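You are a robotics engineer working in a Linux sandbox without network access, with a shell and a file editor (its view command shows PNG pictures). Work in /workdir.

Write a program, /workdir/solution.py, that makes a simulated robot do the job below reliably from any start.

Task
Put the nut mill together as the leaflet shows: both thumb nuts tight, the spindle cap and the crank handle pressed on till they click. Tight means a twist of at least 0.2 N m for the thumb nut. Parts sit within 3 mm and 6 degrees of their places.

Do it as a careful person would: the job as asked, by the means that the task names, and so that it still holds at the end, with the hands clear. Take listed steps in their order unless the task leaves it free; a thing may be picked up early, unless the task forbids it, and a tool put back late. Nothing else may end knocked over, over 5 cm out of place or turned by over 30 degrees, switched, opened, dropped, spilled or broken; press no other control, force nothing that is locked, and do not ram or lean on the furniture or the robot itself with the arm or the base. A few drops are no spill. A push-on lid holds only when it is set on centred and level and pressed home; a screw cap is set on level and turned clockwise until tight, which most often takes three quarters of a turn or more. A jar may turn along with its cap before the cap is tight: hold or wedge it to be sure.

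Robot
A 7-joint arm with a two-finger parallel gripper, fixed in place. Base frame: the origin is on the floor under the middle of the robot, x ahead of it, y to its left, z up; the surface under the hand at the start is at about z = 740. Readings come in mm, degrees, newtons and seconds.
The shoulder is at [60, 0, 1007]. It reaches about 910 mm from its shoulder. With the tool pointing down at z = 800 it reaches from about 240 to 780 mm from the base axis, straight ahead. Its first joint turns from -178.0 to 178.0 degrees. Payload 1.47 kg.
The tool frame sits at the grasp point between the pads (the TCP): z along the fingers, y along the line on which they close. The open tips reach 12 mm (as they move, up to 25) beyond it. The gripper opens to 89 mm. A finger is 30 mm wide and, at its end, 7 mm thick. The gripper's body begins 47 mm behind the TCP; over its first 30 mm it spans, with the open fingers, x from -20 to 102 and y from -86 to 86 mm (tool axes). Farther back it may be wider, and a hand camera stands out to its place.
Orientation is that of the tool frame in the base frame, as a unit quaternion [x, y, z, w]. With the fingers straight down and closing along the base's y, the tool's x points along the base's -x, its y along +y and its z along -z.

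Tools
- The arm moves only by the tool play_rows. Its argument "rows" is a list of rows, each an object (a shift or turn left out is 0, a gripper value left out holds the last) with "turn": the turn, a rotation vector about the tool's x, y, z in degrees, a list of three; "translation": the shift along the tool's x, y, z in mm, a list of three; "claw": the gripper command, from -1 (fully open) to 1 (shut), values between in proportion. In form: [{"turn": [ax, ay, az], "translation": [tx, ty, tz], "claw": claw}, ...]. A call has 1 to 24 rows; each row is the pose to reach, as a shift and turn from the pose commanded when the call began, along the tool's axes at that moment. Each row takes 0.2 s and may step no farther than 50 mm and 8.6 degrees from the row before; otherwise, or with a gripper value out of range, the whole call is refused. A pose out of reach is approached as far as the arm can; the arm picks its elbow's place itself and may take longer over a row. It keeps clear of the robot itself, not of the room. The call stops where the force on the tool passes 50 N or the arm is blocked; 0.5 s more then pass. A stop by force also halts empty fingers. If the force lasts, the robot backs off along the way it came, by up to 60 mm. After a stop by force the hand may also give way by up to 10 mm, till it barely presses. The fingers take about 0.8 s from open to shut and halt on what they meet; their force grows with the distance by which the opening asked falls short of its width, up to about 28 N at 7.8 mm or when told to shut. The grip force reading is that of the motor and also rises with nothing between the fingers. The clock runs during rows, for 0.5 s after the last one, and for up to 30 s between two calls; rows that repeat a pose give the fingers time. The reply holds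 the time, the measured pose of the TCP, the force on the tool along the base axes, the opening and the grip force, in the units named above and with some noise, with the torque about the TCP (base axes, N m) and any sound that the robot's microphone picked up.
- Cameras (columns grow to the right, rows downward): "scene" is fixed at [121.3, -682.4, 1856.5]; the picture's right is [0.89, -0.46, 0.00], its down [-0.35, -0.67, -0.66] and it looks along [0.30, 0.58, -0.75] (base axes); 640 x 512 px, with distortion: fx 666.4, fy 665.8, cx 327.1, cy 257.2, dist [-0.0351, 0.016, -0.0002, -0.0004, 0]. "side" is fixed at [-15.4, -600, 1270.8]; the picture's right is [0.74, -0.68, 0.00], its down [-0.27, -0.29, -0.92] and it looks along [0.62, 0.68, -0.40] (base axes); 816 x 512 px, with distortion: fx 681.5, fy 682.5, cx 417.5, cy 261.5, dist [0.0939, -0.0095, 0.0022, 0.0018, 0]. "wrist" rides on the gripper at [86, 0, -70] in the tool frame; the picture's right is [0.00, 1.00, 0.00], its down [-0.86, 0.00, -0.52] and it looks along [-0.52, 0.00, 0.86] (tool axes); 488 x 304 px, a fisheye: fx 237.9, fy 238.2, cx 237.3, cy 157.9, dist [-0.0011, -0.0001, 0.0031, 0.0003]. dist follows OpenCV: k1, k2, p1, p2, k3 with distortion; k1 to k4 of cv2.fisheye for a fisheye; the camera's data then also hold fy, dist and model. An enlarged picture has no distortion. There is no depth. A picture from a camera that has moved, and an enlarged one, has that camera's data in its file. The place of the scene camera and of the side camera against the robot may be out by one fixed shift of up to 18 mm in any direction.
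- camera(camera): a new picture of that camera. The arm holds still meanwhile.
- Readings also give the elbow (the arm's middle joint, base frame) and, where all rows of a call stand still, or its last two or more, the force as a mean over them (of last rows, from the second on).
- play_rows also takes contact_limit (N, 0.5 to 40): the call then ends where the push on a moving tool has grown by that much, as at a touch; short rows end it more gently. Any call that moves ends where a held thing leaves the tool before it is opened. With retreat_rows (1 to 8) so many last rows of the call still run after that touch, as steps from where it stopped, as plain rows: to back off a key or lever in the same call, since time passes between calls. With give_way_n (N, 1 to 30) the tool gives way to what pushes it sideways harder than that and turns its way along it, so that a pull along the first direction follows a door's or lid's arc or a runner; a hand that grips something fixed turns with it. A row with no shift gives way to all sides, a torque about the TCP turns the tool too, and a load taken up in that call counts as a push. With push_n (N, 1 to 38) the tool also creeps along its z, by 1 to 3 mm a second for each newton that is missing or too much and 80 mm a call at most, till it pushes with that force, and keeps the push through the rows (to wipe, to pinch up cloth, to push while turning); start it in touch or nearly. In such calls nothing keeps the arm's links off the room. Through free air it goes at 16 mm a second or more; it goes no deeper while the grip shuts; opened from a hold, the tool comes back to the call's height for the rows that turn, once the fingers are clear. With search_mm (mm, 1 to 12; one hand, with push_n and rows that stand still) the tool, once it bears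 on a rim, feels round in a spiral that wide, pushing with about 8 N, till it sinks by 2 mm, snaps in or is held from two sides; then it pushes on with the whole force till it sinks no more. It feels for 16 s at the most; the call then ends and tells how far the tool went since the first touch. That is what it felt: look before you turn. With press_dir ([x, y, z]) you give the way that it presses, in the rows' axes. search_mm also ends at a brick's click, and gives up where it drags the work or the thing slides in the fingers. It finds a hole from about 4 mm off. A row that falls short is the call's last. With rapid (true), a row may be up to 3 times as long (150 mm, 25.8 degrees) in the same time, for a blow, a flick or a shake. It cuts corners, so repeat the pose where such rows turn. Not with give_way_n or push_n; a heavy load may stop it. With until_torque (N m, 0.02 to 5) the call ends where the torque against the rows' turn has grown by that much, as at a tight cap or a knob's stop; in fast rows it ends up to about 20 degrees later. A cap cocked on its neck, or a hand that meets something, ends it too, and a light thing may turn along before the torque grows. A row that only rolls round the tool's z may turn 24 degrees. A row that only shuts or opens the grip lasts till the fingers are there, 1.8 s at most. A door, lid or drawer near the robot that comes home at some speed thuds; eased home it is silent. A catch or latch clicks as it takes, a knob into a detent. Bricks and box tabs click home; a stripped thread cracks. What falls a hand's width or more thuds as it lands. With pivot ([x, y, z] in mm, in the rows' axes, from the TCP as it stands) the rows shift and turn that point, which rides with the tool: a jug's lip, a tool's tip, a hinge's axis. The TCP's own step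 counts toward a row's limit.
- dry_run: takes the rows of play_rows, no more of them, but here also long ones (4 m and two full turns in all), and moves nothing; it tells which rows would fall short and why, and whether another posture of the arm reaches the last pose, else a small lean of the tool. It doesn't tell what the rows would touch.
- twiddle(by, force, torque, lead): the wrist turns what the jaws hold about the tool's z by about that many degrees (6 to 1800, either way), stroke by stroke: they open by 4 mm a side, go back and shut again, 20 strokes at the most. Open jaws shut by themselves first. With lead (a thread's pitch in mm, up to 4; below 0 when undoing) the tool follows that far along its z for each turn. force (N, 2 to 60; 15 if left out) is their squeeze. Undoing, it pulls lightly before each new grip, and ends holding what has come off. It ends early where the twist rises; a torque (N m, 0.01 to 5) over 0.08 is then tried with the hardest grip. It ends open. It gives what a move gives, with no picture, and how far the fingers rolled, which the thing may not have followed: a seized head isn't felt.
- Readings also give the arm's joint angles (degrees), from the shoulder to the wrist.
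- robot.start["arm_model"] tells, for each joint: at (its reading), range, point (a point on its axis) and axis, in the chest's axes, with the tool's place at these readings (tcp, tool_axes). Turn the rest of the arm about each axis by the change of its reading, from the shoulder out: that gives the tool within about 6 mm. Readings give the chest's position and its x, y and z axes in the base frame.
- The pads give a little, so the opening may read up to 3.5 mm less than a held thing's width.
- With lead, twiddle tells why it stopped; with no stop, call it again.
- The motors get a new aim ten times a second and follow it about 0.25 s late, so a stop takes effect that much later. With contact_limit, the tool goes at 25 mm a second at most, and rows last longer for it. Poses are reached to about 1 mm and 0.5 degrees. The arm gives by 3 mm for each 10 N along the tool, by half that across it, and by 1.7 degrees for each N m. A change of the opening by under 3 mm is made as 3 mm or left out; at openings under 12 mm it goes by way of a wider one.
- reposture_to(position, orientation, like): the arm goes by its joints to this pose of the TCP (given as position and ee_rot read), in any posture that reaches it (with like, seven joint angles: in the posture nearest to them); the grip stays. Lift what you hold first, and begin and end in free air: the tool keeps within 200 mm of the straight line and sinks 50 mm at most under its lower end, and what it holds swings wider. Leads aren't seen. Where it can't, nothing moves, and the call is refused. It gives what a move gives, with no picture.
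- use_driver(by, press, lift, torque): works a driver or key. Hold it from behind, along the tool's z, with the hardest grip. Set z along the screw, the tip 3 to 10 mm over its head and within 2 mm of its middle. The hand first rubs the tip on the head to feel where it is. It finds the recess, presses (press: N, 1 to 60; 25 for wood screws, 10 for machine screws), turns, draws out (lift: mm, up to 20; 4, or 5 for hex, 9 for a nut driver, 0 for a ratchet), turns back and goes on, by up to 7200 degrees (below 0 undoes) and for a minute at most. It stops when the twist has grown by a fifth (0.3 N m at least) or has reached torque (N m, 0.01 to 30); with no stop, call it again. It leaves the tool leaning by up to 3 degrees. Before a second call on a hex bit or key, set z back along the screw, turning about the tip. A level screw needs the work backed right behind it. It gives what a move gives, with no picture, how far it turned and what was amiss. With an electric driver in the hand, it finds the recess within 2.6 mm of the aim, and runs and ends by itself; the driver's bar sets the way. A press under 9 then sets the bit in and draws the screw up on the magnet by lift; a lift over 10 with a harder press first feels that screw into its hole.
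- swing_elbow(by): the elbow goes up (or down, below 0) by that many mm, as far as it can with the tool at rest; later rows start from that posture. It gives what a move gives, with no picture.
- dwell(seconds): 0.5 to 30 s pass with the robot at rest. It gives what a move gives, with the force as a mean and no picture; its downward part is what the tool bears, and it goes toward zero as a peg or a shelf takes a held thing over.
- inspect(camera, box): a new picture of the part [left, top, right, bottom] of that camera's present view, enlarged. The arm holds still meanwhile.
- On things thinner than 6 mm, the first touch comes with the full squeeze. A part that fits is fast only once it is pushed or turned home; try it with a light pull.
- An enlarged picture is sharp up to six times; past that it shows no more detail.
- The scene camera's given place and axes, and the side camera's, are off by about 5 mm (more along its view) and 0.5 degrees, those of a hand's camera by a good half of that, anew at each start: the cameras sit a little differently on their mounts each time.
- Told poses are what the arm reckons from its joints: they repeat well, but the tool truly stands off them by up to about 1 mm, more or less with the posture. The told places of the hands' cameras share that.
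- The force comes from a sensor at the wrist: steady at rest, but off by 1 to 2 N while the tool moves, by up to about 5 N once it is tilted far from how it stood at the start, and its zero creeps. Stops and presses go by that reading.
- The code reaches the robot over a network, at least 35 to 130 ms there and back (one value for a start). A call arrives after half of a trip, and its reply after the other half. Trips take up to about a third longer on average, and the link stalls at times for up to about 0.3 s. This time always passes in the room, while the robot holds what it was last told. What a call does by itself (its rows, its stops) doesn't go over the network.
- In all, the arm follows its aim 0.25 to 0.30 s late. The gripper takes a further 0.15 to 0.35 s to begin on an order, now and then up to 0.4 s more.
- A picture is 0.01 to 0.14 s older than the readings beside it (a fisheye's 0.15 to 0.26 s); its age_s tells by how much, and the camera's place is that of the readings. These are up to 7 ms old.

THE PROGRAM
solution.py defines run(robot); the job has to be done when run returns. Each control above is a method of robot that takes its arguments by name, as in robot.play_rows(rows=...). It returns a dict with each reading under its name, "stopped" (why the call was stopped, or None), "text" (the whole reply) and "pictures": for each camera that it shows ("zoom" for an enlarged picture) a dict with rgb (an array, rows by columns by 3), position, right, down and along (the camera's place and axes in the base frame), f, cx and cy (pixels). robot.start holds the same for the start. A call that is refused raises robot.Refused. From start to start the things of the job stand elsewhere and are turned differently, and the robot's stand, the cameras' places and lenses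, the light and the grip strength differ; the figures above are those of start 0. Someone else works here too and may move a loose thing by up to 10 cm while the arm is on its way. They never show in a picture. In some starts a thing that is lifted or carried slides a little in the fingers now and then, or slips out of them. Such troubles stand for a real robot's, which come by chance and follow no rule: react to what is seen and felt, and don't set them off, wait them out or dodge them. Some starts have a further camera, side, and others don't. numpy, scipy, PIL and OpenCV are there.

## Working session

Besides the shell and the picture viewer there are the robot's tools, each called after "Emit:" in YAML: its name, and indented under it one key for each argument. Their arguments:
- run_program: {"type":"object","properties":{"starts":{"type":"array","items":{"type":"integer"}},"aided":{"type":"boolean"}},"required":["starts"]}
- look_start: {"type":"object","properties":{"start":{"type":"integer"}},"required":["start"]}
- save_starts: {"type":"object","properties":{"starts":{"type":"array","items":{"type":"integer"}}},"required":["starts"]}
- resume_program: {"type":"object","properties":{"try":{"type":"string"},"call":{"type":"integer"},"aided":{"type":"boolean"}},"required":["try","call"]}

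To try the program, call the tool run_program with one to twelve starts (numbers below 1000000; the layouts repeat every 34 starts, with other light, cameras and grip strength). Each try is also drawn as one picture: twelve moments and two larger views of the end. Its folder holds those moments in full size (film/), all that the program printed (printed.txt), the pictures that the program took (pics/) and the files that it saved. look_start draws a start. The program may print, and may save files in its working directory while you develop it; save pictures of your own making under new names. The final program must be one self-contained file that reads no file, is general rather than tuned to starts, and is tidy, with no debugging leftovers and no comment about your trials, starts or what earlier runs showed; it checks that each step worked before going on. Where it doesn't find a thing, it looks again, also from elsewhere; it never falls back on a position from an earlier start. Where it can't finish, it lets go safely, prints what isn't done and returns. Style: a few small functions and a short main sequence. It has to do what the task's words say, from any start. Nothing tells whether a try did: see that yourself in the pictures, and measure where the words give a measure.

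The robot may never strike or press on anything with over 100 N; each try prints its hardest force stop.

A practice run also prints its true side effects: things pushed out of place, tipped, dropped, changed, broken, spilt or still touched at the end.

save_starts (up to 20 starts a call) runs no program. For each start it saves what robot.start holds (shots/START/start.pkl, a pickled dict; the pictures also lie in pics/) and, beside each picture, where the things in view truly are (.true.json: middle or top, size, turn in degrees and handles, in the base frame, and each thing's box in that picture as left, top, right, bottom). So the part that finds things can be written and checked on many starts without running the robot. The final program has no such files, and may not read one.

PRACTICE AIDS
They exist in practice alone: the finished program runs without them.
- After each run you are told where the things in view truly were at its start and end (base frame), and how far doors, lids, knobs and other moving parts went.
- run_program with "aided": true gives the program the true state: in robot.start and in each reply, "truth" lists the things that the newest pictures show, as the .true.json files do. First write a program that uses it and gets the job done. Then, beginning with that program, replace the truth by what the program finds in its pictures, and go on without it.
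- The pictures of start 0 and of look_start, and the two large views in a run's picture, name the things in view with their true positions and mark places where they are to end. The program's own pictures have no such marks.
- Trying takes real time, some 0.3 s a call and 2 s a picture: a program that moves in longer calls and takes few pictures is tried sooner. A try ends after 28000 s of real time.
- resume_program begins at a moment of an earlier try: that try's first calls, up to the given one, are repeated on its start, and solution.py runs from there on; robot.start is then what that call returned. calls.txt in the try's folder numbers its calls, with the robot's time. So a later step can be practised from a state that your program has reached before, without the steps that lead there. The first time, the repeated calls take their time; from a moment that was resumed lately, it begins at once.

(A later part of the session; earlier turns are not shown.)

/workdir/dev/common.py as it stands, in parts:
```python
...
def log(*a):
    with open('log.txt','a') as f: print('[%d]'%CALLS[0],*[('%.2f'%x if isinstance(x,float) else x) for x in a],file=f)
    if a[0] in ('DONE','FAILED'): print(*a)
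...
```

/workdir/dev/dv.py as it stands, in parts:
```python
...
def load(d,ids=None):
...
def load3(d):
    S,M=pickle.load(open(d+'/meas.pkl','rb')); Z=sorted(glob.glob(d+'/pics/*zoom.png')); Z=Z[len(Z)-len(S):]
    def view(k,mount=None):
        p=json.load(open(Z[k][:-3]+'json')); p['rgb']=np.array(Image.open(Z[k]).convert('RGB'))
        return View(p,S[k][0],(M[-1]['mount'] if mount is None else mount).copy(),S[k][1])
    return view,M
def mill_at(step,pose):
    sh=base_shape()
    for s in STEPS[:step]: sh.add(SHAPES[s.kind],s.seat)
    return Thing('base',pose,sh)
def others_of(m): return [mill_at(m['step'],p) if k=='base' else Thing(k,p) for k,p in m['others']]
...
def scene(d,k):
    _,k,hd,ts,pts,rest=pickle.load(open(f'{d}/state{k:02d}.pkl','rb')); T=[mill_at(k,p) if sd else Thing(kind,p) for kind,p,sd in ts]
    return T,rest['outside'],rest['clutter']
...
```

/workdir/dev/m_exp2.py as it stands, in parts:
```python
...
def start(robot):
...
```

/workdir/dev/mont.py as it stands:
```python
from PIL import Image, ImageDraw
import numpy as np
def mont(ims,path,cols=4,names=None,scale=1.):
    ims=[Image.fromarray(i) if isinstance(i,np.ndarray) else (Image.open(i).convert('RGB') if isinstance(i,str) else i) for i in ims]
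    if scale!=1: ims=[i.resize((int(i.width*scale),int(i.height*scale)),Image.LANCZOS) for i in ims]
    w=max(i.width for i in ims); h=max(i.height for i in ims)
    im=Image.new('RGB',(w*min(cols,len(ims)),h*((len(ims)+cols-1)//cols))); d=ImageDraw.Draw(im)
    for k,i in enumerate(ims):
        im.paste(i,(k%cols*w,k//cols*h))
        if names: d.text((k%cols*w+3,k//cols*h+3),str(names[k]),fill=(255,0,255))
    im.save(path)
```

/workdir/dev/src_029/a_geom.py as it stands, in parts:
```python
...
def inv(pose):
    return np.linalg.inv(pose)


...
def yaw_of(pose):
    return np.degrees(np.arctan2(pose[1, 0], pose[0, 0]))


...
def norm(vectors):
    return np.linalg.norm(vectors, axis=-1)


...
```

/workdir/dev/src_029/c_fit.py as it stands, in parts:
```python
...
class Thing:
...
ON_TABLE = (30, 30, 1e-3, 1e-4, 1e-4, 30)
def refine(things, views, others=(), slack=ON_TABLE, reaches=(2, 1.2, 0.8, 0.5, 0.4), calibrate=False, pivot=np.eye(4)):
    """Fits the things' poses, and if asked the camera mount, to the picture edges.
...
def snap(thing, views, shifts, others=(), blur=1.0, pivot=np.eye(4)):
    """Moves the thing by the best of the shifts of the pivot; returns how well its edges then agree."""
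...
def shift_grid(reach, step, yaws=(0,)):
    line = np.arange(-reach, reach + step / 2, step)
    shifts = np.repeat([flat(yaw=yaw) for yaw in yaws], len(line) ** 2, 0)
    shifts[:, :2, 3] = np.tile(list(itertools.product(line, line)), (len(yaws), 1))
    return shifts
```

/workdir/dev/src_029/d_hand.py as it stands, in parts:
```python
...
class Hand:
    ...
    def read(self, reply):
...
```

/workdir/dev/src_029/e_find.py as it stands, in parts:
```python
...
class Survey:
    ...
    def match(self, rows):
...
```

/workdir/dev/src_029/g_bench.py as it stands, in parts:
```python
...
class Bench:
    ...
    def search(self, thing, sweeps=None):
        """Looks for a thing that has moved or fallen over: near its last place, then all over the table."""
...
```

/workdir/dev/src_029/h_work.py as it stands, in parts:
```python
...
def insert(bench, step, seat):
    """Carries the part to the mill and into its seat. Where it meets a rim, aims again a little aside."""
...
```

```bash
cd /workdir && awk '/=== step 0/,0' runs/029_start81/log.txt | head -40 | cut -c1-190; echo; awk '/=== step 2/,0' runs/029_start19/log.txt | cut -c1-220
```

```text
[60] === step 0 t 67.80
[60] plan cup 2.76 [ 32.07 503.72 801.49 -44.32  -0.  ] [  15.62  490.33  813.49 -101.95    0.  ]
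[62]    see cup 0.69 0.54 d [-0.02  1.04  0.  ] turn [-0.   0.   0.8] err [ 0.7 -2.3 -0. ] t0
[62]    see cup 0.66 0.65 d [-0.7   0.75  0.  ] turn [-0.   -0.   -0.07] err [ 0.1 -1.9 -0. ] t0
[64]    see cup 0.71 0.69 d [ 0.12 -0.1  -0.  ] turn [ 0.   0.  -0.9] err [ 0.8 -2.3  0. ] t0
[67]       feel False left [0.12 0.08 0.01] f [-0.14 -0.38  0.31] 20.40
[68]    see cup 0.72 0.73 d [ 0.43  0.35 -0.  ] turn [0.   0.   0.11] err [ 1.2 -2.7 -0. ] t0
[69]    grasped 5.30 [-0.1  -0.35  0.35]
[71]       > ['stopped in row 10: the held thing left the tool; the commanded pose is now the measured one'] [-0.2  0.1  0.1] 0.00
[72] MISHAP the part has slipped out of the fingers False hand at [ -5.42 -49.57 271.9 ] TRUE [-210.3 -168.8    0. ] tilt 176 yaw -89.0
[75]    see cup 0.08 0.45 d [ 1.91  1.59 -0.19] turn [-0.   -0.01  0.11] err [ 177.  -201.9   12.2] t180
[75]    see cup 0.15 0.44 d [ -0.21   0.12 -18.28] turn [ 0.08 -0.05 -0.  ] err [ 178.2 -199.8   30.3] t180
[76] SEAT cup 0.15 [-0.1  -0.13 18.29] -0.00 TRUE [-210.9 -162.9    0. ] tilt 180 yaw -90.0
[78]    see cup 0.17 0.45 d [ 1.96  2.01 -0.51] turn [-0.01 -0.01 -0.78] err [ 176.5 -202.    12.5] t180
[78]    see cup 0.27 0.58 d [-0.03  0.11 -7.9 ] turn [ 0.07  0.   -0.1 ] err [ 178.3 -199.8   19.9] t180
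[79] SEAT cup 0.27 [-0.02 -0.1   7.9 ] -0.10 TRUE [-210.9 -162.9    0. ] tilt 180 yaw -90.0
[82]    see cup 0.09 0.43 d [ 1.74 -0.39  0.03] turn [-0.01  0.01 -0.11] err [ 177.3 -198.4   12. ] t180
[82]    see cup 0.19 0.46 d [ -0.04   0.15 -17.79] turn [-0.06 -0.04 -0.49] err [ 178.4 -199.8   29.8] t180
[83] SEAT cup 0.19 [-0.05  0.1  17.79] -0.50 TRUE [-210.9 -162.9    0. ] tilt 180 yaw -90.0
[96] find cup | 0.45 0.01 [342. 345.] up
[96] knob [ 0.36 -0.03]
[96] plan cup 2.72 [ 41.99 465.09 801.49 -36.99   0.  ] [  15.62  490.33  813.49 -101.95    0.  ]
[98]    see cup 0.44 0.56 d [-0.28  1.73  0.  ] turn [ 0.   -0.   -0.66] err [-1.1 18.2 -0. ] t180
[98]    see cup 0.44 0.56 d [-0.28  1.73  0.  ] turn [ 0.   -0.   -0.66] err [-1.1 18.2 -0. ] t180
[100]    see cup 0.50 0.59 d [ 0.67 -0.82  0.  ] turn [-0.    0.    0.03] err [-0.5 19.1 -0. ] t180
[103]       feel True left [ 0.74  0.25 11.91] f [ 0.14 -0.34  1.53] 20.40
[105]       feel True left [ 0.14  0.15 12.01] f [-0.06 -0.17  1.23] 20.40
[106] MISHAP something is in the way of the cup False hand at [-186.1  -163.74   73.5 ] TRUE [-210.9 -162.9    0. ] tilt 180 yaw -90.0
[121] find cup | 0.41 0.05 [342. 366.] up
[121] knob [-0.01  0.19]
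[121] plan cup 3.17 [ 42.13 465.28 801.49 141.87   0.  ] [ 15.62 490.33 813.49  78.05  -0.  ]
[123]    see cup 0.41 0.46 d [-0.09 -0.29  0.  ] turn [ 0.   -0.    0.15] err [-0.8 20.7 -0. ] t180
[123]    see cup 0.41 0.46 d [-0.09 -0.29  0.  ] turn [ 0.   -0.    0.15] err [-0.8 20.7 -0. ] t180
[125]    see cup 0.46 0.49 d [ 0.56 -0.09  0.  ] turn [-0.   -0.   -0.47] err [-1.4 20.5 -0. ] t180
[128]       feel True left [ 0.12  0.43 12.51] f [0.13 0.42 1.37] 20.40
[130]       feel True left [-0.08  0.73 12.41] f [-0.49 -0.18  0.83] 20.40
[131] MISHAP something is in the way of the cup False hand at [-188.19 -165.11   73.9 ] TRUE [-211.8 -161.7    0. ] tilt 180 yaw -89.0
[146] find cup | 0.43 0.04 [343. 347.] up
[146] knob [ 0.19 -0.01]
[146] plan cup 10.72 [ 42.09 467.17 801.49 -37.09   0.  ] [  15.62  490.33  813.49 -101.95    0.  ]

[163] === step 2 t 260.30
[163] plan burr ring 6.01 [ -5.65 476.92 781.06   5.65   0.  ] [  9.29 619.8  853.06   0.05  -0.  ]
[165]    see burr ring 0.65 0.74 d [-0.67  0.75  0.01] turn [-0.  0. -0.] err [ 0.9  0.3 -0. ] t0
[165]    see burr ring 0.65 0.74 d [-0.67  0.75  0.01] turn [-0.  0. -0.] err [ 0.9  0.3 -0. ] t0
[167]    see burr ring 0.55 0.73 d [ 0.69 -0.13 -0.  ] turn [ 0. -0.  0.] err [ 1.6  0.4 -0. ] t0
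[170]       feel False left [-0.82 -1.2   1.64] f [-0.22 -0.3  -0.06] 55.70
[171]    see burr ring 0.58 0.77 d [-0.28  0.1   0.  ] turn [ 0. -0.  0.] err [ 1.3  0.3 -0. ] t0
[172]    grasped 43.70 [-0.28 -0.31  0.  ]
[173]       > ['heard: thud', 'stopped in row 10: the held thing left the tool; the commanded pose is now the measured one'] [-0.7 -0.4  0. ] 21.60
[174] MISHAP the part has slipped out of the fingers False hand at [122.21 160.94 235.6 ] TRUE [148.3  91.    0. ] tilt 180 yaw 29.0
[189] find None | 0.30 0.00 [461.  18.] 177 | 0.30 0.00 [461.  18.] 177 | 0.30 0.00 [452.  21.] 114 | 0.30 0.00 [452.  21.] 114
[237] find None | 0.32 0.00 [458.  10.] 94 | 0.30 0.00 [456.  11.] -93 | 0.30 0.00 [456.  11.] -95 | 0.30 0.00 [457.  11.] 89
[282] find None | 0.33 0.00 [ 931. -276.] -147 | 0.31 0.00 [ 932. -279.] 31 | 0.29 0.00 [ 191. -158.] -34 | 0.28 0.01 [ 210. -170.] up
[282] FAILED the burr ring cannot be found
```

```bash
cd /workdir && awk '/=== step 1 /,/=== step 2 /' runs/029_start18/log.txt | cut -c1-170 | grep -v "feel" | head -70
```

```text
[92] === step 1 t 151.90
[92] plan deck 9.44 [ 26.75 790.83 772.51   5.85   8.  ] [ 17.15 585.55 838.51  33.7    8.  ]
[94]    see deck 0.81 0.72 d [0.17 0.23 0.02] turn [-0.   -0.    0.09] err [ 0.2  0.8 -0. ] t0
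[94]    see deck 0.81 0.72 d [0.17 0.22 0.02] turn [-0.   -0.    0.09] err [ 0.2  0.8 -0. ] t0
[96]    see deck 0.68 0.81 d [ 0.25 -0.25  0.03] turn [-0.   -0.    0.06] err [ 0.3  1.1 -0. ] t0
[100]    see deck 0.72 0.83 d [-0.21 -0.35 -0.03] turn [-0.   -0.   -0.02] err [-0.1  1.3 -0. ] t0
[101]    grasped 53.60 [ 0.53 -0.07 -0.15]
[104]    see deck 0.72 0.86 d [-0.11 -0.47  0.3 ] turn [-0.13 -0.02  0.05] err [ 0.3  0.6 -0.4] t0
[104]    see deck 0.72 0.88 d [-0.12 -0.49  0.32] turn [-0.14  0.    0.09] err [ 0.2  0.6 -0.4] t0
[105]    see base 0.71 0.89 d [-0.23  1.59 -0.04] turn [ 0.   -0.    0.78] err [ 1.4 -0.7  0. ] t0
[105]    see base 0.68 0.92 d [0.08 0.19 0.01] turn [-0.    0.   -0.35] err [0.5 0.4 0. ] t0
[107]    see base 0.69 0.87 d [ 0.55 -0.39  0.08] turn [ 0.   -0.    0.03] err [ 1.4 -0.   0. ] t0
[107]    see base 0.69 0.87 d [ 0.4  -0.73  0.06] turn [ 0.   -0.    0.04] err [1.1 0.1 0. ] t0
[108]    see deck 0.72 0.88 d [-0.08 -0.05  0.06] turn [-0.04  0.01  0.05] err [-0.   0.8 -0.4] t0
[108]    see deck 0.72 0.88 d [-0.1  -0.11  0.12] turn [-0.04  0.07  0.15] err [-0.1  0.8 -0.4] t0
[117]    lowered to 96.52
[121]    see base 0.70 0.91 d [-0.02 -1.55  0.  ] turn [-0.   -0.   -1.16] err [0.2 0.9 0. ] t0
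[121]    see base 0.70 0.91 d [-0.03 -1.55  0.  ] turn [-0.   -0.   -1.16] err [0.2 0.9 0. ] t0
[122]    see deck 0.45 0.48 d [-0.08  0.16  0.31] turn [0.01 0.1  0.44] err [-0.3  1.3  9.9] t8
[122]    see deck 0.47 0.51 d [-0.61  0.48  3.58] turn [0.21 0.14 1.09] err [-0.1  1.   6.6] t8
[127]    lowered to 103.71
[131]    see base 0.70 0.88 d [-0.19  2.16 -0.03] turn [0.   0.   1.17] err [ 1.8 -0.6  0. ] t0
[131]    see base 0.70 0.89 d [-0.18  2.12 -0.03] turn [0.   0.   1.16] err [ 1.7 -0.6  0. ] t0
[132]    see deck 0.69 0.90 d [-0.09 -0.33  0.31] turn [ 0.53 -0.19  2.14] err [0.3 0.8 1.1] t1
[132]    see deck 0.69 0.90 d [-0.11 -0.33  0.38] turn [ 0.52 -0.13  2.13] err [0.3 0.8 1. ] t1
[139]    lowered to 93.96
[143]    see base 0.72 0.90 d [-0.43 -2.67 -0.07] turn [-0.   -0.   -0.61] err [-0.6  0.8  0. ] t0
[143]    see base 0.72 0.94 d [-0.02 -2.16 -0.01] turn [-0.   -0.   -0.76] err [0.1 0.8 0. ] t0
[144]    see deck 0.37 0.46 d [-0.06  0.24  0.34] turn [-0.01  0.06 -0.71] err [ 0.1  0.9 15.6] t13
[144]    see deck 0.36 0.46 d [-0.25  0.37  1.85] turn [ 0.02 -0.09 -0.36] err [ 0.2  0.9 14.1] t13
[149]    lowered to 103.78
[153]    see base 0.72 0.88 d [0.16 1.63 0.03] turn [0.   0.   0.89] err [ 0.8 -0.1  0. ] t0
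[153]    see base 0.72 0.87 d [0.16 1.65 0.03] turn [0.  0.  0.9] err [ 0.8 -0.1  0. ] t0
[154]    see deck 0.69 0.90 d [-0.03 -0.21  0.24] turn [ 0.03 -0.06  1.72] err [-0.3  0.9 -0.3] t0
[154]    see deck 0.69 0.90 d [-0.04 -0.22  0.27] turn [ 0.04 -0.04  1.74] err [-0.3  0.9 -0.3] t0
[159]    lowered to 103.19
[163]    see base 0.75 0.85 d [0.26 0.5  0.04] turn [-0.   -0.    0.03] err [ 1.3 -0.3  0. ] t0
[163]    see base 0.75 0.85 d [0.26 0.5  0.04] turn [-0.   -0.    0.03] err [ 1.3 -0.3  0. ] t0
[164]    see deck 0.67 0.90 d [-0.06  0.02 -0.19] turn [ 0.11  0.3  -0.06] err [-0.1  1.2 -0.2] t0
[164]    see deck 0.68 0.82 d [-0.12 -0.14  0.18] turn [0.17 0.25 0.02] err [-0.2  1.3 -0.6] t0
[173]    lowered to 94.07
[176] MISHAP the deck does not go in True hand at [  0.09   0.38 214.  ] TRUE [  0.8   1.1 165. ] tilt 12 yaw 1.0
[179]    see deck 0.41 0.48 d [-0.18  0.35  1.07] turn [ 0.13 -0.05 -1.27] err [-0.1  0.5 14.6] t12
[179]    see deck 0.38 0.47 d [-0.25  0.26  1.66] turn [ 0.07 -0.11 -0.77] err [-0.2  0.6 14. ] t12
[181]    see deck 0.46 0.52 d [ 0.11  0.18 -0.97] turn [-0.05  0.07 -0.64] err [ 0.5  1.1 15.1] t12
[181]    see deck 0.45 0.50 d [ 0.21 -0.08 -1.66] turn [-0.05  0.05 -0.91] err [ 0.3  1.3 15.8] t12
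[203] find deck | 0.77 0.00 [706. 356.] up | 0.47 0.00 [698. 360.] up | 0.36 0.00 [709. 366.] up
[203] plan deck 9.49 [ 26.76 790.97 772.51   8.24   8.  ] [ 17.06 586.31 838.51  34.93   8.  ]
[205]    see deck 0.80 0.77 d [ 1.11 -0.65  0.15] turn [-0.    0.    0.14] err [0.5 1.2 0. ] t0
[205]    see deck 0.80 0.77 d [ 1.12 -0.66  0.15] turn [-0.    0.    0.14] err [0.5 1.2 0. ] t0
[207]    see deck 0.69 0.80 d [-0.6   0.33 -0.08] turn [-0.   -0.    0.09] err [ 0.2  0.6 -0. ] t0
[211]    see deck 0.72 0.81 d [-0.02 -0.24 -0.  ] turn [-0.   -0.    0.02] err [ 0.1  0.7 -0. ] t0
[212]    grasped 53.60 [-0.03 -0.17  0.03]
[215]    see deck 0.70 0.89 d [-0.15 -0.37  0.56] turn [-0.15  0.    0.13] err [ 0.2  0.7 -0.2] t0
[215]    see deck 0.70 0.88 d [-0.15 -0.4   0.58] turn [-0.15  0.02  0.18] err [ 0.1  0.7 -0.2] t0
[216]    see base 0.67 0.93 d [-0.9  -1.63 -0.14] turn [-0.   -0.   -1.26] err [-0.5  0.   0. ] t0
[216]    see base 0.68 0.93 d [-0.95 -1.7  -0.14] turn [-0.   -0.   -1.23] err [-0.6  0.   0. ] t0
[218]    see base 0.68 0.90 d [0.23 0.99 0.03] turn [ 0.   -0.    1.28] err [ 0.4 -0.4  0. ] t0
[218]    see base 0.67 0.89 d [-0.37 -0.13 -0.05] turn [ 0.   -0.    1.37] err [-0.8 -0.2  0. ] t0
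[219]    see deck 0.70 0.89 d [-0.08  0.01  0.06] turn [-0.09  0.04  0.05] err [-0.5  1.   0.3] t1
[219]    see deck 0.71 0.88 d [-0.1  -0.04  0.13] turn [-0.07  0.09  0.13] err [-0.6  1.   0.2] t1
[224]    lowered to 101.05
[228]    see base 0.69 0.90 d [ 0.37 -1.11  0.05] turn [-0.  -0.  -1.3] err [-0.2  0.6  0. ] t0
[228]    see base 0.69 0.90 d [ 0.37 -1.11  0.05] turn [-0.  -0.  -1.3] err [-0.2  0.6  0. ] t0
[229]    see deck 0.58 0.68 d [-0.4   0.25  1.69] turn [0.31 0.15 0.27] err [0.3 0.2 3.8] t5
[229]    see deck 0.59 0.69 d [-0.42  0.23  1.79] turn [0.31 0.19 0.33] err [0.3 0.2 3.7] t5
[236]    lowered to -0.57
[239]    see deck 0.66 0.80 d [-0.6   0.15  0.58] turn [0.06 0.01 0.57] err [ 0.6  1.1 -0.7] t0
[239]    see deck 0.50 0.63 d [ 0.12 -0.07 -1.82] turn [-0.   -0.01  0.96] err [0.6 1.5 1.8] t0
[240] SEAT deck 0.66 [ 0.53 -0.13 -0.65] 0.60 TRUE [ 1.1 -0.8 66. ] tilt 0 yaw 0.0
```

```bash
cd /workdir && cat > dev/t_x.py <<'E'
from dv import *
import collections
D=collections.defaultdict(list)
for d in sorted(glob.glob('/workdir/runs/025_start*')+glob.glob('/workdir/runs/029_start*')):
    S,M=pickle.load(open(d+'/meas.pkl','rb')); T,o,c=scene(d,0); p0=T[0].pose
    last={}
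    for m in M:
        if m['kind']=='base':
            e=inv(p0)@m['after']
            if m['shot'] not in last: D[m['step']].append((d[-2:],yaw_of(e),*e[:2,3]))
            last[m['shot']]=1
for k in sorted(D):
    a=np.array([x[1:] for x in D[k]]); w=sorted(D[k],key=lambda x:-abs(x[1]))[:4]
    print(k,len(a),'yaw med %.2f p90 %.2f'%(np.median(abs(a[:,0])),np.percentile(abs(a[:,0]),90)),'xy med',np.median(abs(a[:,1:]),0),'p90',np.percentile(abs(a[:,1:]),90,0),[(x[0],round(x[1],1)) for x in w])
E
python3 dev/t_x.py; python3 - <<'E'
import sys; sys.path.insert(0,'/workdir/dev')
from mont import *
mont(['/workdir/runs/029_start18/o%s_base.png'%n for n in ('105','107','121','131')],'/tmp/m.png',4,None,.8)
E
```

```text
0 124 yaw med 0.09 p90 0.18 xy med [0.46 0.78] p90 [0.95 0.98] [('22', np.float64(1.0)), ('47', np.float64(0.3)), ('71', np.float64(0.3)), ('22', np.float64(-0.3))]
1 59 yaw med 0.18 p90 0.93 xy med [0.77 0.48] p90 [2.37 1.23] [('18', np.float64(1.3)), ('18', np.float64(1.2)), ('18', np.float64(1.2)), ('21', np.float64(1.1))]
2 42 yaw med 0.20 p90 0.42 xy med [0.42 0.38] p90 [0.85 0.92] [('21', np.float64(1.4)), ('21', np.float64(1.3)), ('70', np.float64(-0.8)), ('39', np.float64(-0.5))]
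3 38 yaw med 0.17 p90 0.34 xy med [0.36 0.34] p90 [0.8  0.93] [('79', np.float64(0.6)), ('18', np.float64(0.5)), ('79', np.float64(-0.5)), ('17', np.float64(-0.3))]
4 38 yaw med 0.15 p90 0.31 xy med [0.26 0.35] p90 [0.75 1.02] [('71', np.float64(-0.4)), ('18', np.float64(-0.4)), ('49', np.float64(0.4)), ('49', np.float64(0.3))]
5 39 yaw med 0.11 p90 0.25 xy med [0.34 0.52] p90 [1.09 1.1 ] [('70', np.float64(0.4)), ('49', np.float64(0.4)), ('49', np.float64(0.3)), ('18', np.float64(0.3))]
6 38 yaw med 0.17 p90 0.36 xy med [0.47 0.52] p90 [1.33 0.97] [('80', np.float64(-0.6)), ('80', np.float64(-0.6)), ('70', np.float64(-0.5)), ('23', np.float64(-0.4))]
7 38 yaw med 0.18 p90 0.66 xy med [0.41 0.46] p90 [0.77 1.13] [('49', np.float64(-0.9)), ('21', np.float64(0.8)), ('70', np.float64(-0.8)), ('49', np.float64(-0.7))]
8 45 yaw med 0.17 p90 0.46 xy med [0.74 0.52] p90 [7.81 0.99] [('50', np.float64(-0.8)), ('50', np.float64(-0.8)), ('17', np.float64(-0.6)), ('17', np.float64(-0.5))]
9 38 yaw med 0.16 p90 0.44 xy med [0.63 0.52] p90 [1.26 1.02] [('48', np.float64(0.6)), ('47', np.float64(0.6)), ('39', np.float64(0.5)), ('18', np.float64(0.4))]
10 34 yaw med 0.18 p90 0.49 xy med [0.51 0.4 ] p90 [0.98 1.37] [('17', np.float64(-0.9)), ('80', np.float64(-0.8)), ('21', np.float64(0.5)), ('21', np.float64(0.5))]
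11 34 yaw med 0.15 p90 0.34 xy med [0.43 0.31] p90 [1.14 0.96] [('21', np.float64(0.6)), ('47', np.float64(0.5)), ('20', np.float64(-0.4)), ('79', np.float64(-0.3))]
12 34 yaw med 0.25 p90 0.79 xy med [0.33 0.59] p90 [0.87 1.01] [('80', np.float64(-1.5)), ('80', np.float64(-1.4)), ('18', np.float64(0.9)), ('21', np.float64(0.8))]
13 34 yaw med 0.14 p90 0.50 xy med [0.46 0.78] p90 [1.14 1.23] [('39', np.float64(-1.0)), ('49', np.float64(0.6)), ('47', np.float64(0.5)), ('49', np.float64(0.5))]
14 34 yaw med 0.15 p90 0.65 xy med [0.27 0.42] p90 [0.59 0.79] [('47', np.float64(1.1)), ('80', np.float64(-1.0)), ('47', np.float64(0.9)), ('18', np.float64(0.7))]
15 34 yaw med 0.21 p90 0.43 xy med [0.51 0.38] p90 [1.05 0.76] [('21', np.float64(0.7)), ('21', np.float64(0.7)), ('47', np.float64(0.6)), ('76', np.float64(0.5))]
```

View /tmp/m.png

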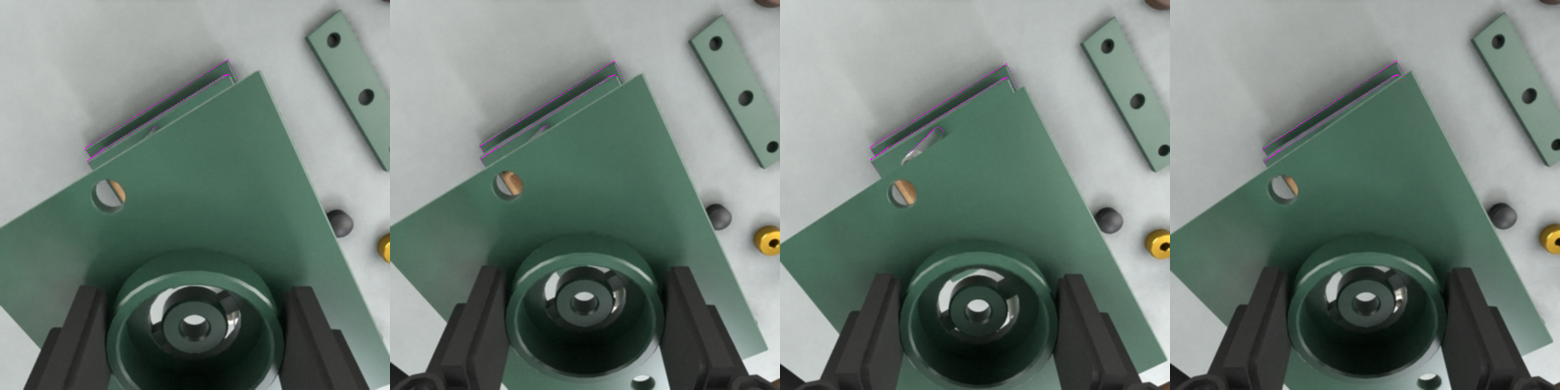

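```bash
cd /workdir && cat > dev/t_x.py <<'E'
from dv import *
import collections,sys
from multiprocessing import Pool
def meas(t,v,shifts,slack,oth,blur):
    t=Thing('base',t.pose,t.shape); piv=t.level
    snap(t,[v],shifts,oth,blur,piv); refine([t],[v],oth,slack,(2,1.5,1,.7,.5,.4,.4),pivot=piv)
    return snap(t,[v],np.eye(4)[None],oth,0.7),t.pose
def one(d):
    view,M=load3(d); T,o,c=scene(d,0); p0=T[0].pose; out=[]
    P={k:p0.copy() for k in SL}; last=None
    for m in M:
        if m['kind']!='base' or m['shot']==last: continue
        last=m['shot']; v=view(m['shot'],m['mount']); oth=others_of(m); sh=mill_at(m['step'],p0).shape
        for k,sl in SL.items():
            t=Thing('base',P[k],sh)
            a=meas(t,v,np.eye(4)[None],(sl[0],sl[0],1e-3,1e-4,1e-4,sl[1]),oth,1.1)
            b=meas(t,v,shift_grid(8,1,np.arange(-3,3.1)),ON_TABLE,oth,1.14)
            far=b[0]>a[0]+0.03; P[k]=(b if far else a)[1]; e=inv(p0)@P[k]
            out.append((k,d[-2:],m['step'],m['call'],far,a[0],b[0],yaw_of(e),*e[:2,3],norm((a[1]-b[1])[:2,3])))
    return out
SL={'a':(0.2,0.04),'b':(0.08,0.02)}
if __name__=='__main__':
    ds=[d for d in sorted(glob.glob('/workdir/runs/025_start*')+glob.glob('/workdir/runs/029_start*')) if d[-2:] not in('22','81','19')]
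    R=sum(Pool(2).map(one,ds),[]); pickle.dump(R,open('/tmp/R.pkl','wb'))
    for k in SL:
        print(k)
        for s in (0,1,2,4,7,8,9,12,14):
            a=np.array([x[7:] for x in R if x[0]==k and x[2]==s])
            print(' ',s,len(a),'yaw med %.2f p90 %.2f'%(np.median(abs(a[:,0])),np.percentile(abs(a[:,0]),90)),'xy med',np.median(abs(a[:,1:3]),0),'p90',np.percentile(abs(a[:,1:3]),90,0),'a-b',np.percentile(a[:,3],[50,90]))
        for x in R:
            if x[0]==k and x[4]: print('  far',x[1:4],np.array(x[5:]))
E
time python3 dev/t_x.py
```

```text
Still running in the background as job /tmp/bash_jobs.1000/427a047af42f (pid 10637).
```

```bash
cd /workdir && top -bn1 | head -12; cat /tmp/bash_jobs.1000/427a047af42f/stdout
```

```text
top - 19:03:33 up 12:59,  0 users,  load average: 4.50, 4.12, 3.49
Tasks: 85 total, 3 running, 82 sleep, 0 d-sleep, 0 stopped, 0 zombie
%Cpu(s): 97.8 us,  2.2 sy,  0.0 ni,  0.0 id,  0.0 wa,  0.0 hi,  0.0 si,  0.0 st 
MiB Mem :   3984.7 total,   3153.8 free,    494.9 used,    602.7 buff/cache     
MiB Swap:      0.0 total,      0.0 free,      0.0 used.   3489.8 avail Mem 

  PID USER      PR  NI    VIRT    RES    SHR S  %CPU  %MEM     TIME+ COMMAND
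10643 agent     20   0  591100 106268  22264 R  99.2   2.6  20:05.97 python3.13
10644 agent     20   0  587740 103648  22280 R  94.5   2.5  20:05.40 python3.13
    1 root      10 -10   66924  14448  10076 S   4.7   0.4   5:10.43 process_a+
  441 root      20   0   38296  20996   5648 S   4.7   0.5   4:24.47 python3.13
    2 root      20   0       0      0      0 S   0.0   0.0   0:00.02 kthreadd
```

```bash
cd /workdir && python3 - <<'E'
import glob,re,numpy as np
# distance of each found part, and of false candidates, to the nearest thing known by then
seen=set(); T=[]; F=[]
for f in sorted(glob.glob('runs/02[3-9]_start*/log.txt')):
    n=int(re.search(r'start(\d+)',f).group(1))
    L=open(f).read().split('=== step')[0].split('\n'); K=[]
    for l in L:
        m=re.match(r'\[\d+\] leaflet \S+ \[(.*?)\]',l)
        if m: K.append(np.array(m.group(1).split()[:2],float))
        m=re.match(r'\[\d+\] find (\D+?) \|',l)
        if m:
            c=[(float(a),np.array(p.split(),float)) for a,p in re.findall(r'\| (\S+) \S+ \[(.*?)\]',l)]
            if K:
                d=lambda p:min(np.linalg.norm(p-k) for k in K)
                T.append((round(d(c[0][1])),m.group(1),n,c[0][0]))
                F+=[(s,round(d(p)),m.group(1),n,round(c[0][0]-s,2)) for s,p in c[1:] if s>0.3 and np.linalg.norm(p-c[0][1])>60 and not (m.group(1) in('nut','sleeve') and s>.55)]
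            K.append(c[0][1])
print(sorted(T)[::-1][:14]); print(sorted(T,key=lambda x:x[3])[:8]); print(sorted(F)[::-1][:30])
E
```

```text
[(344, 'red ring', 72, 0.84), (334, 'red ring', 38, 0.86), (311, 'hopper', 42, 0.8), (310, 'hopper', 76, 0.76), (308, 'hopper', 81, 0.78), (308, 'hopper', 47, 0.72), (307, 'cup', 22, 0.68), (296, 'hopper', 39, 0.77), (296, 'hopper', 39, 0.75), (295, 'hopper', 73, 0.79), (292, 'cup', 49, 0.66), (289, 'hopper', 35, 0.71), (289, 'hopper', 23, 0.77), (288, 'hopper', 69, 0.73)]
[(1, 'crank', 77, 0.39), (64, 'nut', 76, 0.39), (38, 'crank', 69, 0.4), (2, 'crank', 69, 0.42), (46, 'crank', 77, 0.46), (75, 'burr ring', 42, 0.5), (81, 'crank', 39, 0.51), (51, 'crank', 22, 0.51)]
[(0.63, 50, 'cap', 72, 0.02), (0.62, 165, 'cap', 69, 0.2), (0.61, 166, 'cap', 69, 0.21), (0.61, 159, 'cap', 69, 0.21), (0.56, 252, 'cap', 45, 0.13), (0.54, 430, 'burr ring', 44, 0.12), (0.54, 371, 'burr ring', 68, 0.1), (0.54, 43, 'cap', 72, 0.27), (0.54, 24, 'cap', 69, 0.28), (0.53, 481, 'burr ring', 73, 0.07), (0.53, 438, 'burr ring', 21, 0.07), (0.53, 25, 'cap', 69, 0.29), (0.52, 429, 'burr ring', 44, 0.13), (0.52, 396, 'burr ring', 38, 0.11), (0.52, 28, 'cap', 69, 0.3), (0.52, 27, 'cap', 69, 0.16), (0.51, 491, 'cap', 73, 0.18), (0.51, 486, 'burr ring', 73, 0.09), (0.51, 429, 'burr ring', 71, 0.1), (0.51, 428, 'burr ring', 22, 0.02), (0.51, 412, 'auger', 73, 0.16), (0.51, 393, 'burr ring', 40, 0.12), (0.51, 221, 'handle', 43, 0.18), (0.5, 396, 'burr ring', 72, 0.11), (0.5, 220, 'handle', 77, 0.18), (0.5, 144, 'cap', 45, 0.19), (0.49, 498, 'cap', 39, 0.05), (0.49, 496, 'cap', 73, 0.2), (0.49, 467, 'cap', 50, 0.24), (0.49, 384, 'cap', 48, 0.19)]
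```

```bash
cd /workdir && for f in runs/02*_start69 runs/02*_start72 runs/02*_start77 runs/02*_start45 runs/025_start76; do echo $f; awk '/=== step/{exit} /find (cap|crank|nut|None|handle)|LAY/' $f/log.txt | cut -c1-170 | head -9; done; cat /tmp/bash_jobs.1000/427a047af42f/stdout
```

```text
runs/024_start69
[60] find nut | 0.77 0.00 [514. 229.] up | 0.76 0.00 [563.  79.] up | 0.09 0.28 [656. 433.] up | 0.08 0.31 [600. 379.] up
[60] find nut | 0.76 0.00 [563.  79.] up | 0.09 0.28 [656. 433.] up | 0.08 0.31 [600. 379.] up | 0.07 0.56 [583. 659.] up
[60] find crank | 0.55 0.00 [495. -80.] up | 0.24 0.08 [612. 667.] up | 0.14 0.15 [716. 659.] up | 0.10 0.11 [703. 640.] up
[60] find handle | 0.69 0.00 [684.  16.] up | 0.33 0.00 [595. 485.] up | 0.33 0.00 [596. 375.] up | 0.32 0.00 [656. 373.] up
[60] find cap | 0.65 0.00 [565. -17.] up | 0.47 0.16 [582. 658.] up | 0.28 0.25 [749. 663.] up | 0.17 0.22 [657. 430.] up
[85] LAY crank [ 488.  -124.   750.5] 90.00 TRUE [-231.3   22.    -4. ] tilt 90 yaw -17.0
[98] find crank | 0.40 0.00 [ 491. -118.] 178 | 0.36 0.00 [ 490. -114.] 180 | 0.34 0.00 [ 499. -109.] 173 | 0.32 0.00 [ 516. -108.] -7
[102] find crank | 0.42 0.00 [ 489. -118.] 180 | 0.37 0.00 [ 490. -116.] 179 | 0.35 0.00 [ 502. -128.] 172 | 0.35 0.00 [ 502. -128.] 172
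[136] LAY cap [592.   -44.11 751.  ] 90.00 TRUE [-134.6 -103.5    0. ] tilt 180 yaw -141.0
runs/024_start72
[60] find nut | 0.82 0.00 [500. 249.] up | 0.80 0.00 [564. -47.] up | 0.13 0.29 [553. 436.] up | 0.08 0.54 [483. 654.] up
[60] find nut | 0.80 0.00 [564. -47.] up | 0.13 0.29 [553. 436.] up | 0.08 0.54 [483. 654.] up | 0.03 0.56 [653. 655.] up
[60] find crank | 0.59 0.00 [ 614. -178.] up | -0.00 0.25 [533. 627.] up | -0.05 0.36 [784. 631.] up
[60] find handle | 0.72 0.00 [ 518. -132.] up | 0.38 0.00 [495. 483.] up | 0.38 0.00 [493. 378.] up | 0.34 0.00 [555. 484.] up
[60] find cap | 0.72 0.00 [ 491. -243.] up | 0.41 0.05 [564. 531.] up | 0.38 0.19 [655. 657.] up | 0.32 0.24 [483. 655.] up
[84] LAY cap [544. 188. 751.] 90.00 TRUE [-132.   14.    0.] tilt 90 yaw -176.0
[97] find cap | 0.65 0.00 [544. 192.] up | 0.63 0.00 [ 762. -165.] up | 0.61 0.00 [544. 193.] 0 | 0.48 0.00 [546. 192.] -164
[101] find cap | 0.70 0.00 [544. 192.] -1 | 0.51 0.00 [544. 192.] up | 0.45 0.00 [546. 193.] -164 | 0.41 0.00 [541. 192.] 178
[127] LAY cap [ 388.   -196.    750.07] 168.00 
runs/024_start77
[60] find nut | 0.84 0.00 [478. 297.] up | 0.83 0.00 [695. 207.] up | 0.13 0.31 [605. 587.] up | 0.12 0.30 [603. 645.] up
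[60] find nut | 0.83 0.00 [695. 207.] up | 0.13 0.31 [605. 587.] up | 0.12 0.30 [603. 645.] up | 0.12 0.32 [602. 478.] up
[60] find crank | 0.57 0.00 [441. 128.] up
[60] find handle | 0.68 0.00 [623. 283.] up | 0.50 0.00 [605. 586.] up | 0.49 0.00 [546. 581.] up | 0.47 0.00 [544. 635.] up
[60] find cap | 0.73 0.00 [386.  60.] up | 0.28 0.23 [547. 475.] up | 0.27 0.24 [549. 531.] up | 0.24 0.20 [608. 641.] up
[84] LAY crank [452.  172.  750.5] 90.00 TRUE [   3. -150.   -4.] tilt 90 yaw 150.0
[97] find crank | 0.46 0.00 [451. 173.] 151 | 0.46 0.00 [451. 173.] 151 | 0.44 0.00 [451. 172.] 151 | 0.44 0.00 [451. 172.] 151
[101] find crank | 0.39 0.00 [452. 174.] 151 | 0.39 0.00 [452. 174.] 151 | 0.39 0.00 [452. 174.] 151 | 0.39 0.00 [452. 174.] 151
[154] LAY cap [415.99  96.   751.  ] 90.00 TRUE [  51.2 -159.9   -2. ] tilt 90 yaw 29.0
runs/023_start45
[60] find nut | 0.82 0.00 [463. 276.] up | 0.81 0.00 [462. 187.] up | 0.08 0.27 [541. 539.] up | 0.05 0.32 [602. 588.] up
[60] find nut | 0.81 0.00 [462. 187.] up | 0.08 0.27 [541. 539.] up | 0.05 0.32 [602. 588.] up | -0.12 0.50 [678. 498.] up
[60] find crank | 0.62 0.00 [ 605. -108.] up | 0.06 0.23 [585. 450.] up
[60] find handle | 0.65 0.00 [764. 162.] up | 0.46 0.00 [543. 583.] up | 0.40 0.00 [543. 635.] up | 0.37 0.00 [602. 587.] up
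[60] find cap | 0.69 0.00 [504. -13.] up | 0.56 0.01 [550. 625.] up | 0.50 0.01 [552. 517.] up | 0.48 0.02 [611. 626.] up
runs/025_start76
[60] find nut | 0.76 0.00 [ 445. -178.] up | 0.39 0.35 [ 477. -233.] up | 0.08 0.34 [828.  56.] up | 0.05 0.35 [944. 178.] up
[60] find nut | 0.39 0.35 [ 477. -233.] up | 0.08 0.34 [828.  56.] up | 0.05 0.35 [944. 178.] up | 0.04 0.35 [867.  98.] up
[60] find crank | 0.57 0.00 [ 414. -412.] up | 0.16 0.14 [ 611. -661.] up | 0.13 0.13 [ 566. -616.] up
[60] find handle | 0.69 0.00 [ 683. -167.] up | 0.33 0.00 [867.  96.] up | 0.32 0.00 [944.  87.] up | 0.31 0.00 [942. 175.] up
[60] find cap | 0.67 0.00 [ 720. -123.] up | 0.25 0.23 [942. 177.] up | 0.16 0.23 [830.  63.] up | 0.15 0.22 [912.  61.] up
```

```bash
cd /workdir && sleep 240; cat /tmp/bash_jobs.1000/427a047af42f/stdout /tmp/bash_jobs.1000/427a047af42f/stderr; ps aux | grep t_x | head -3
```

```text
(no output)
```

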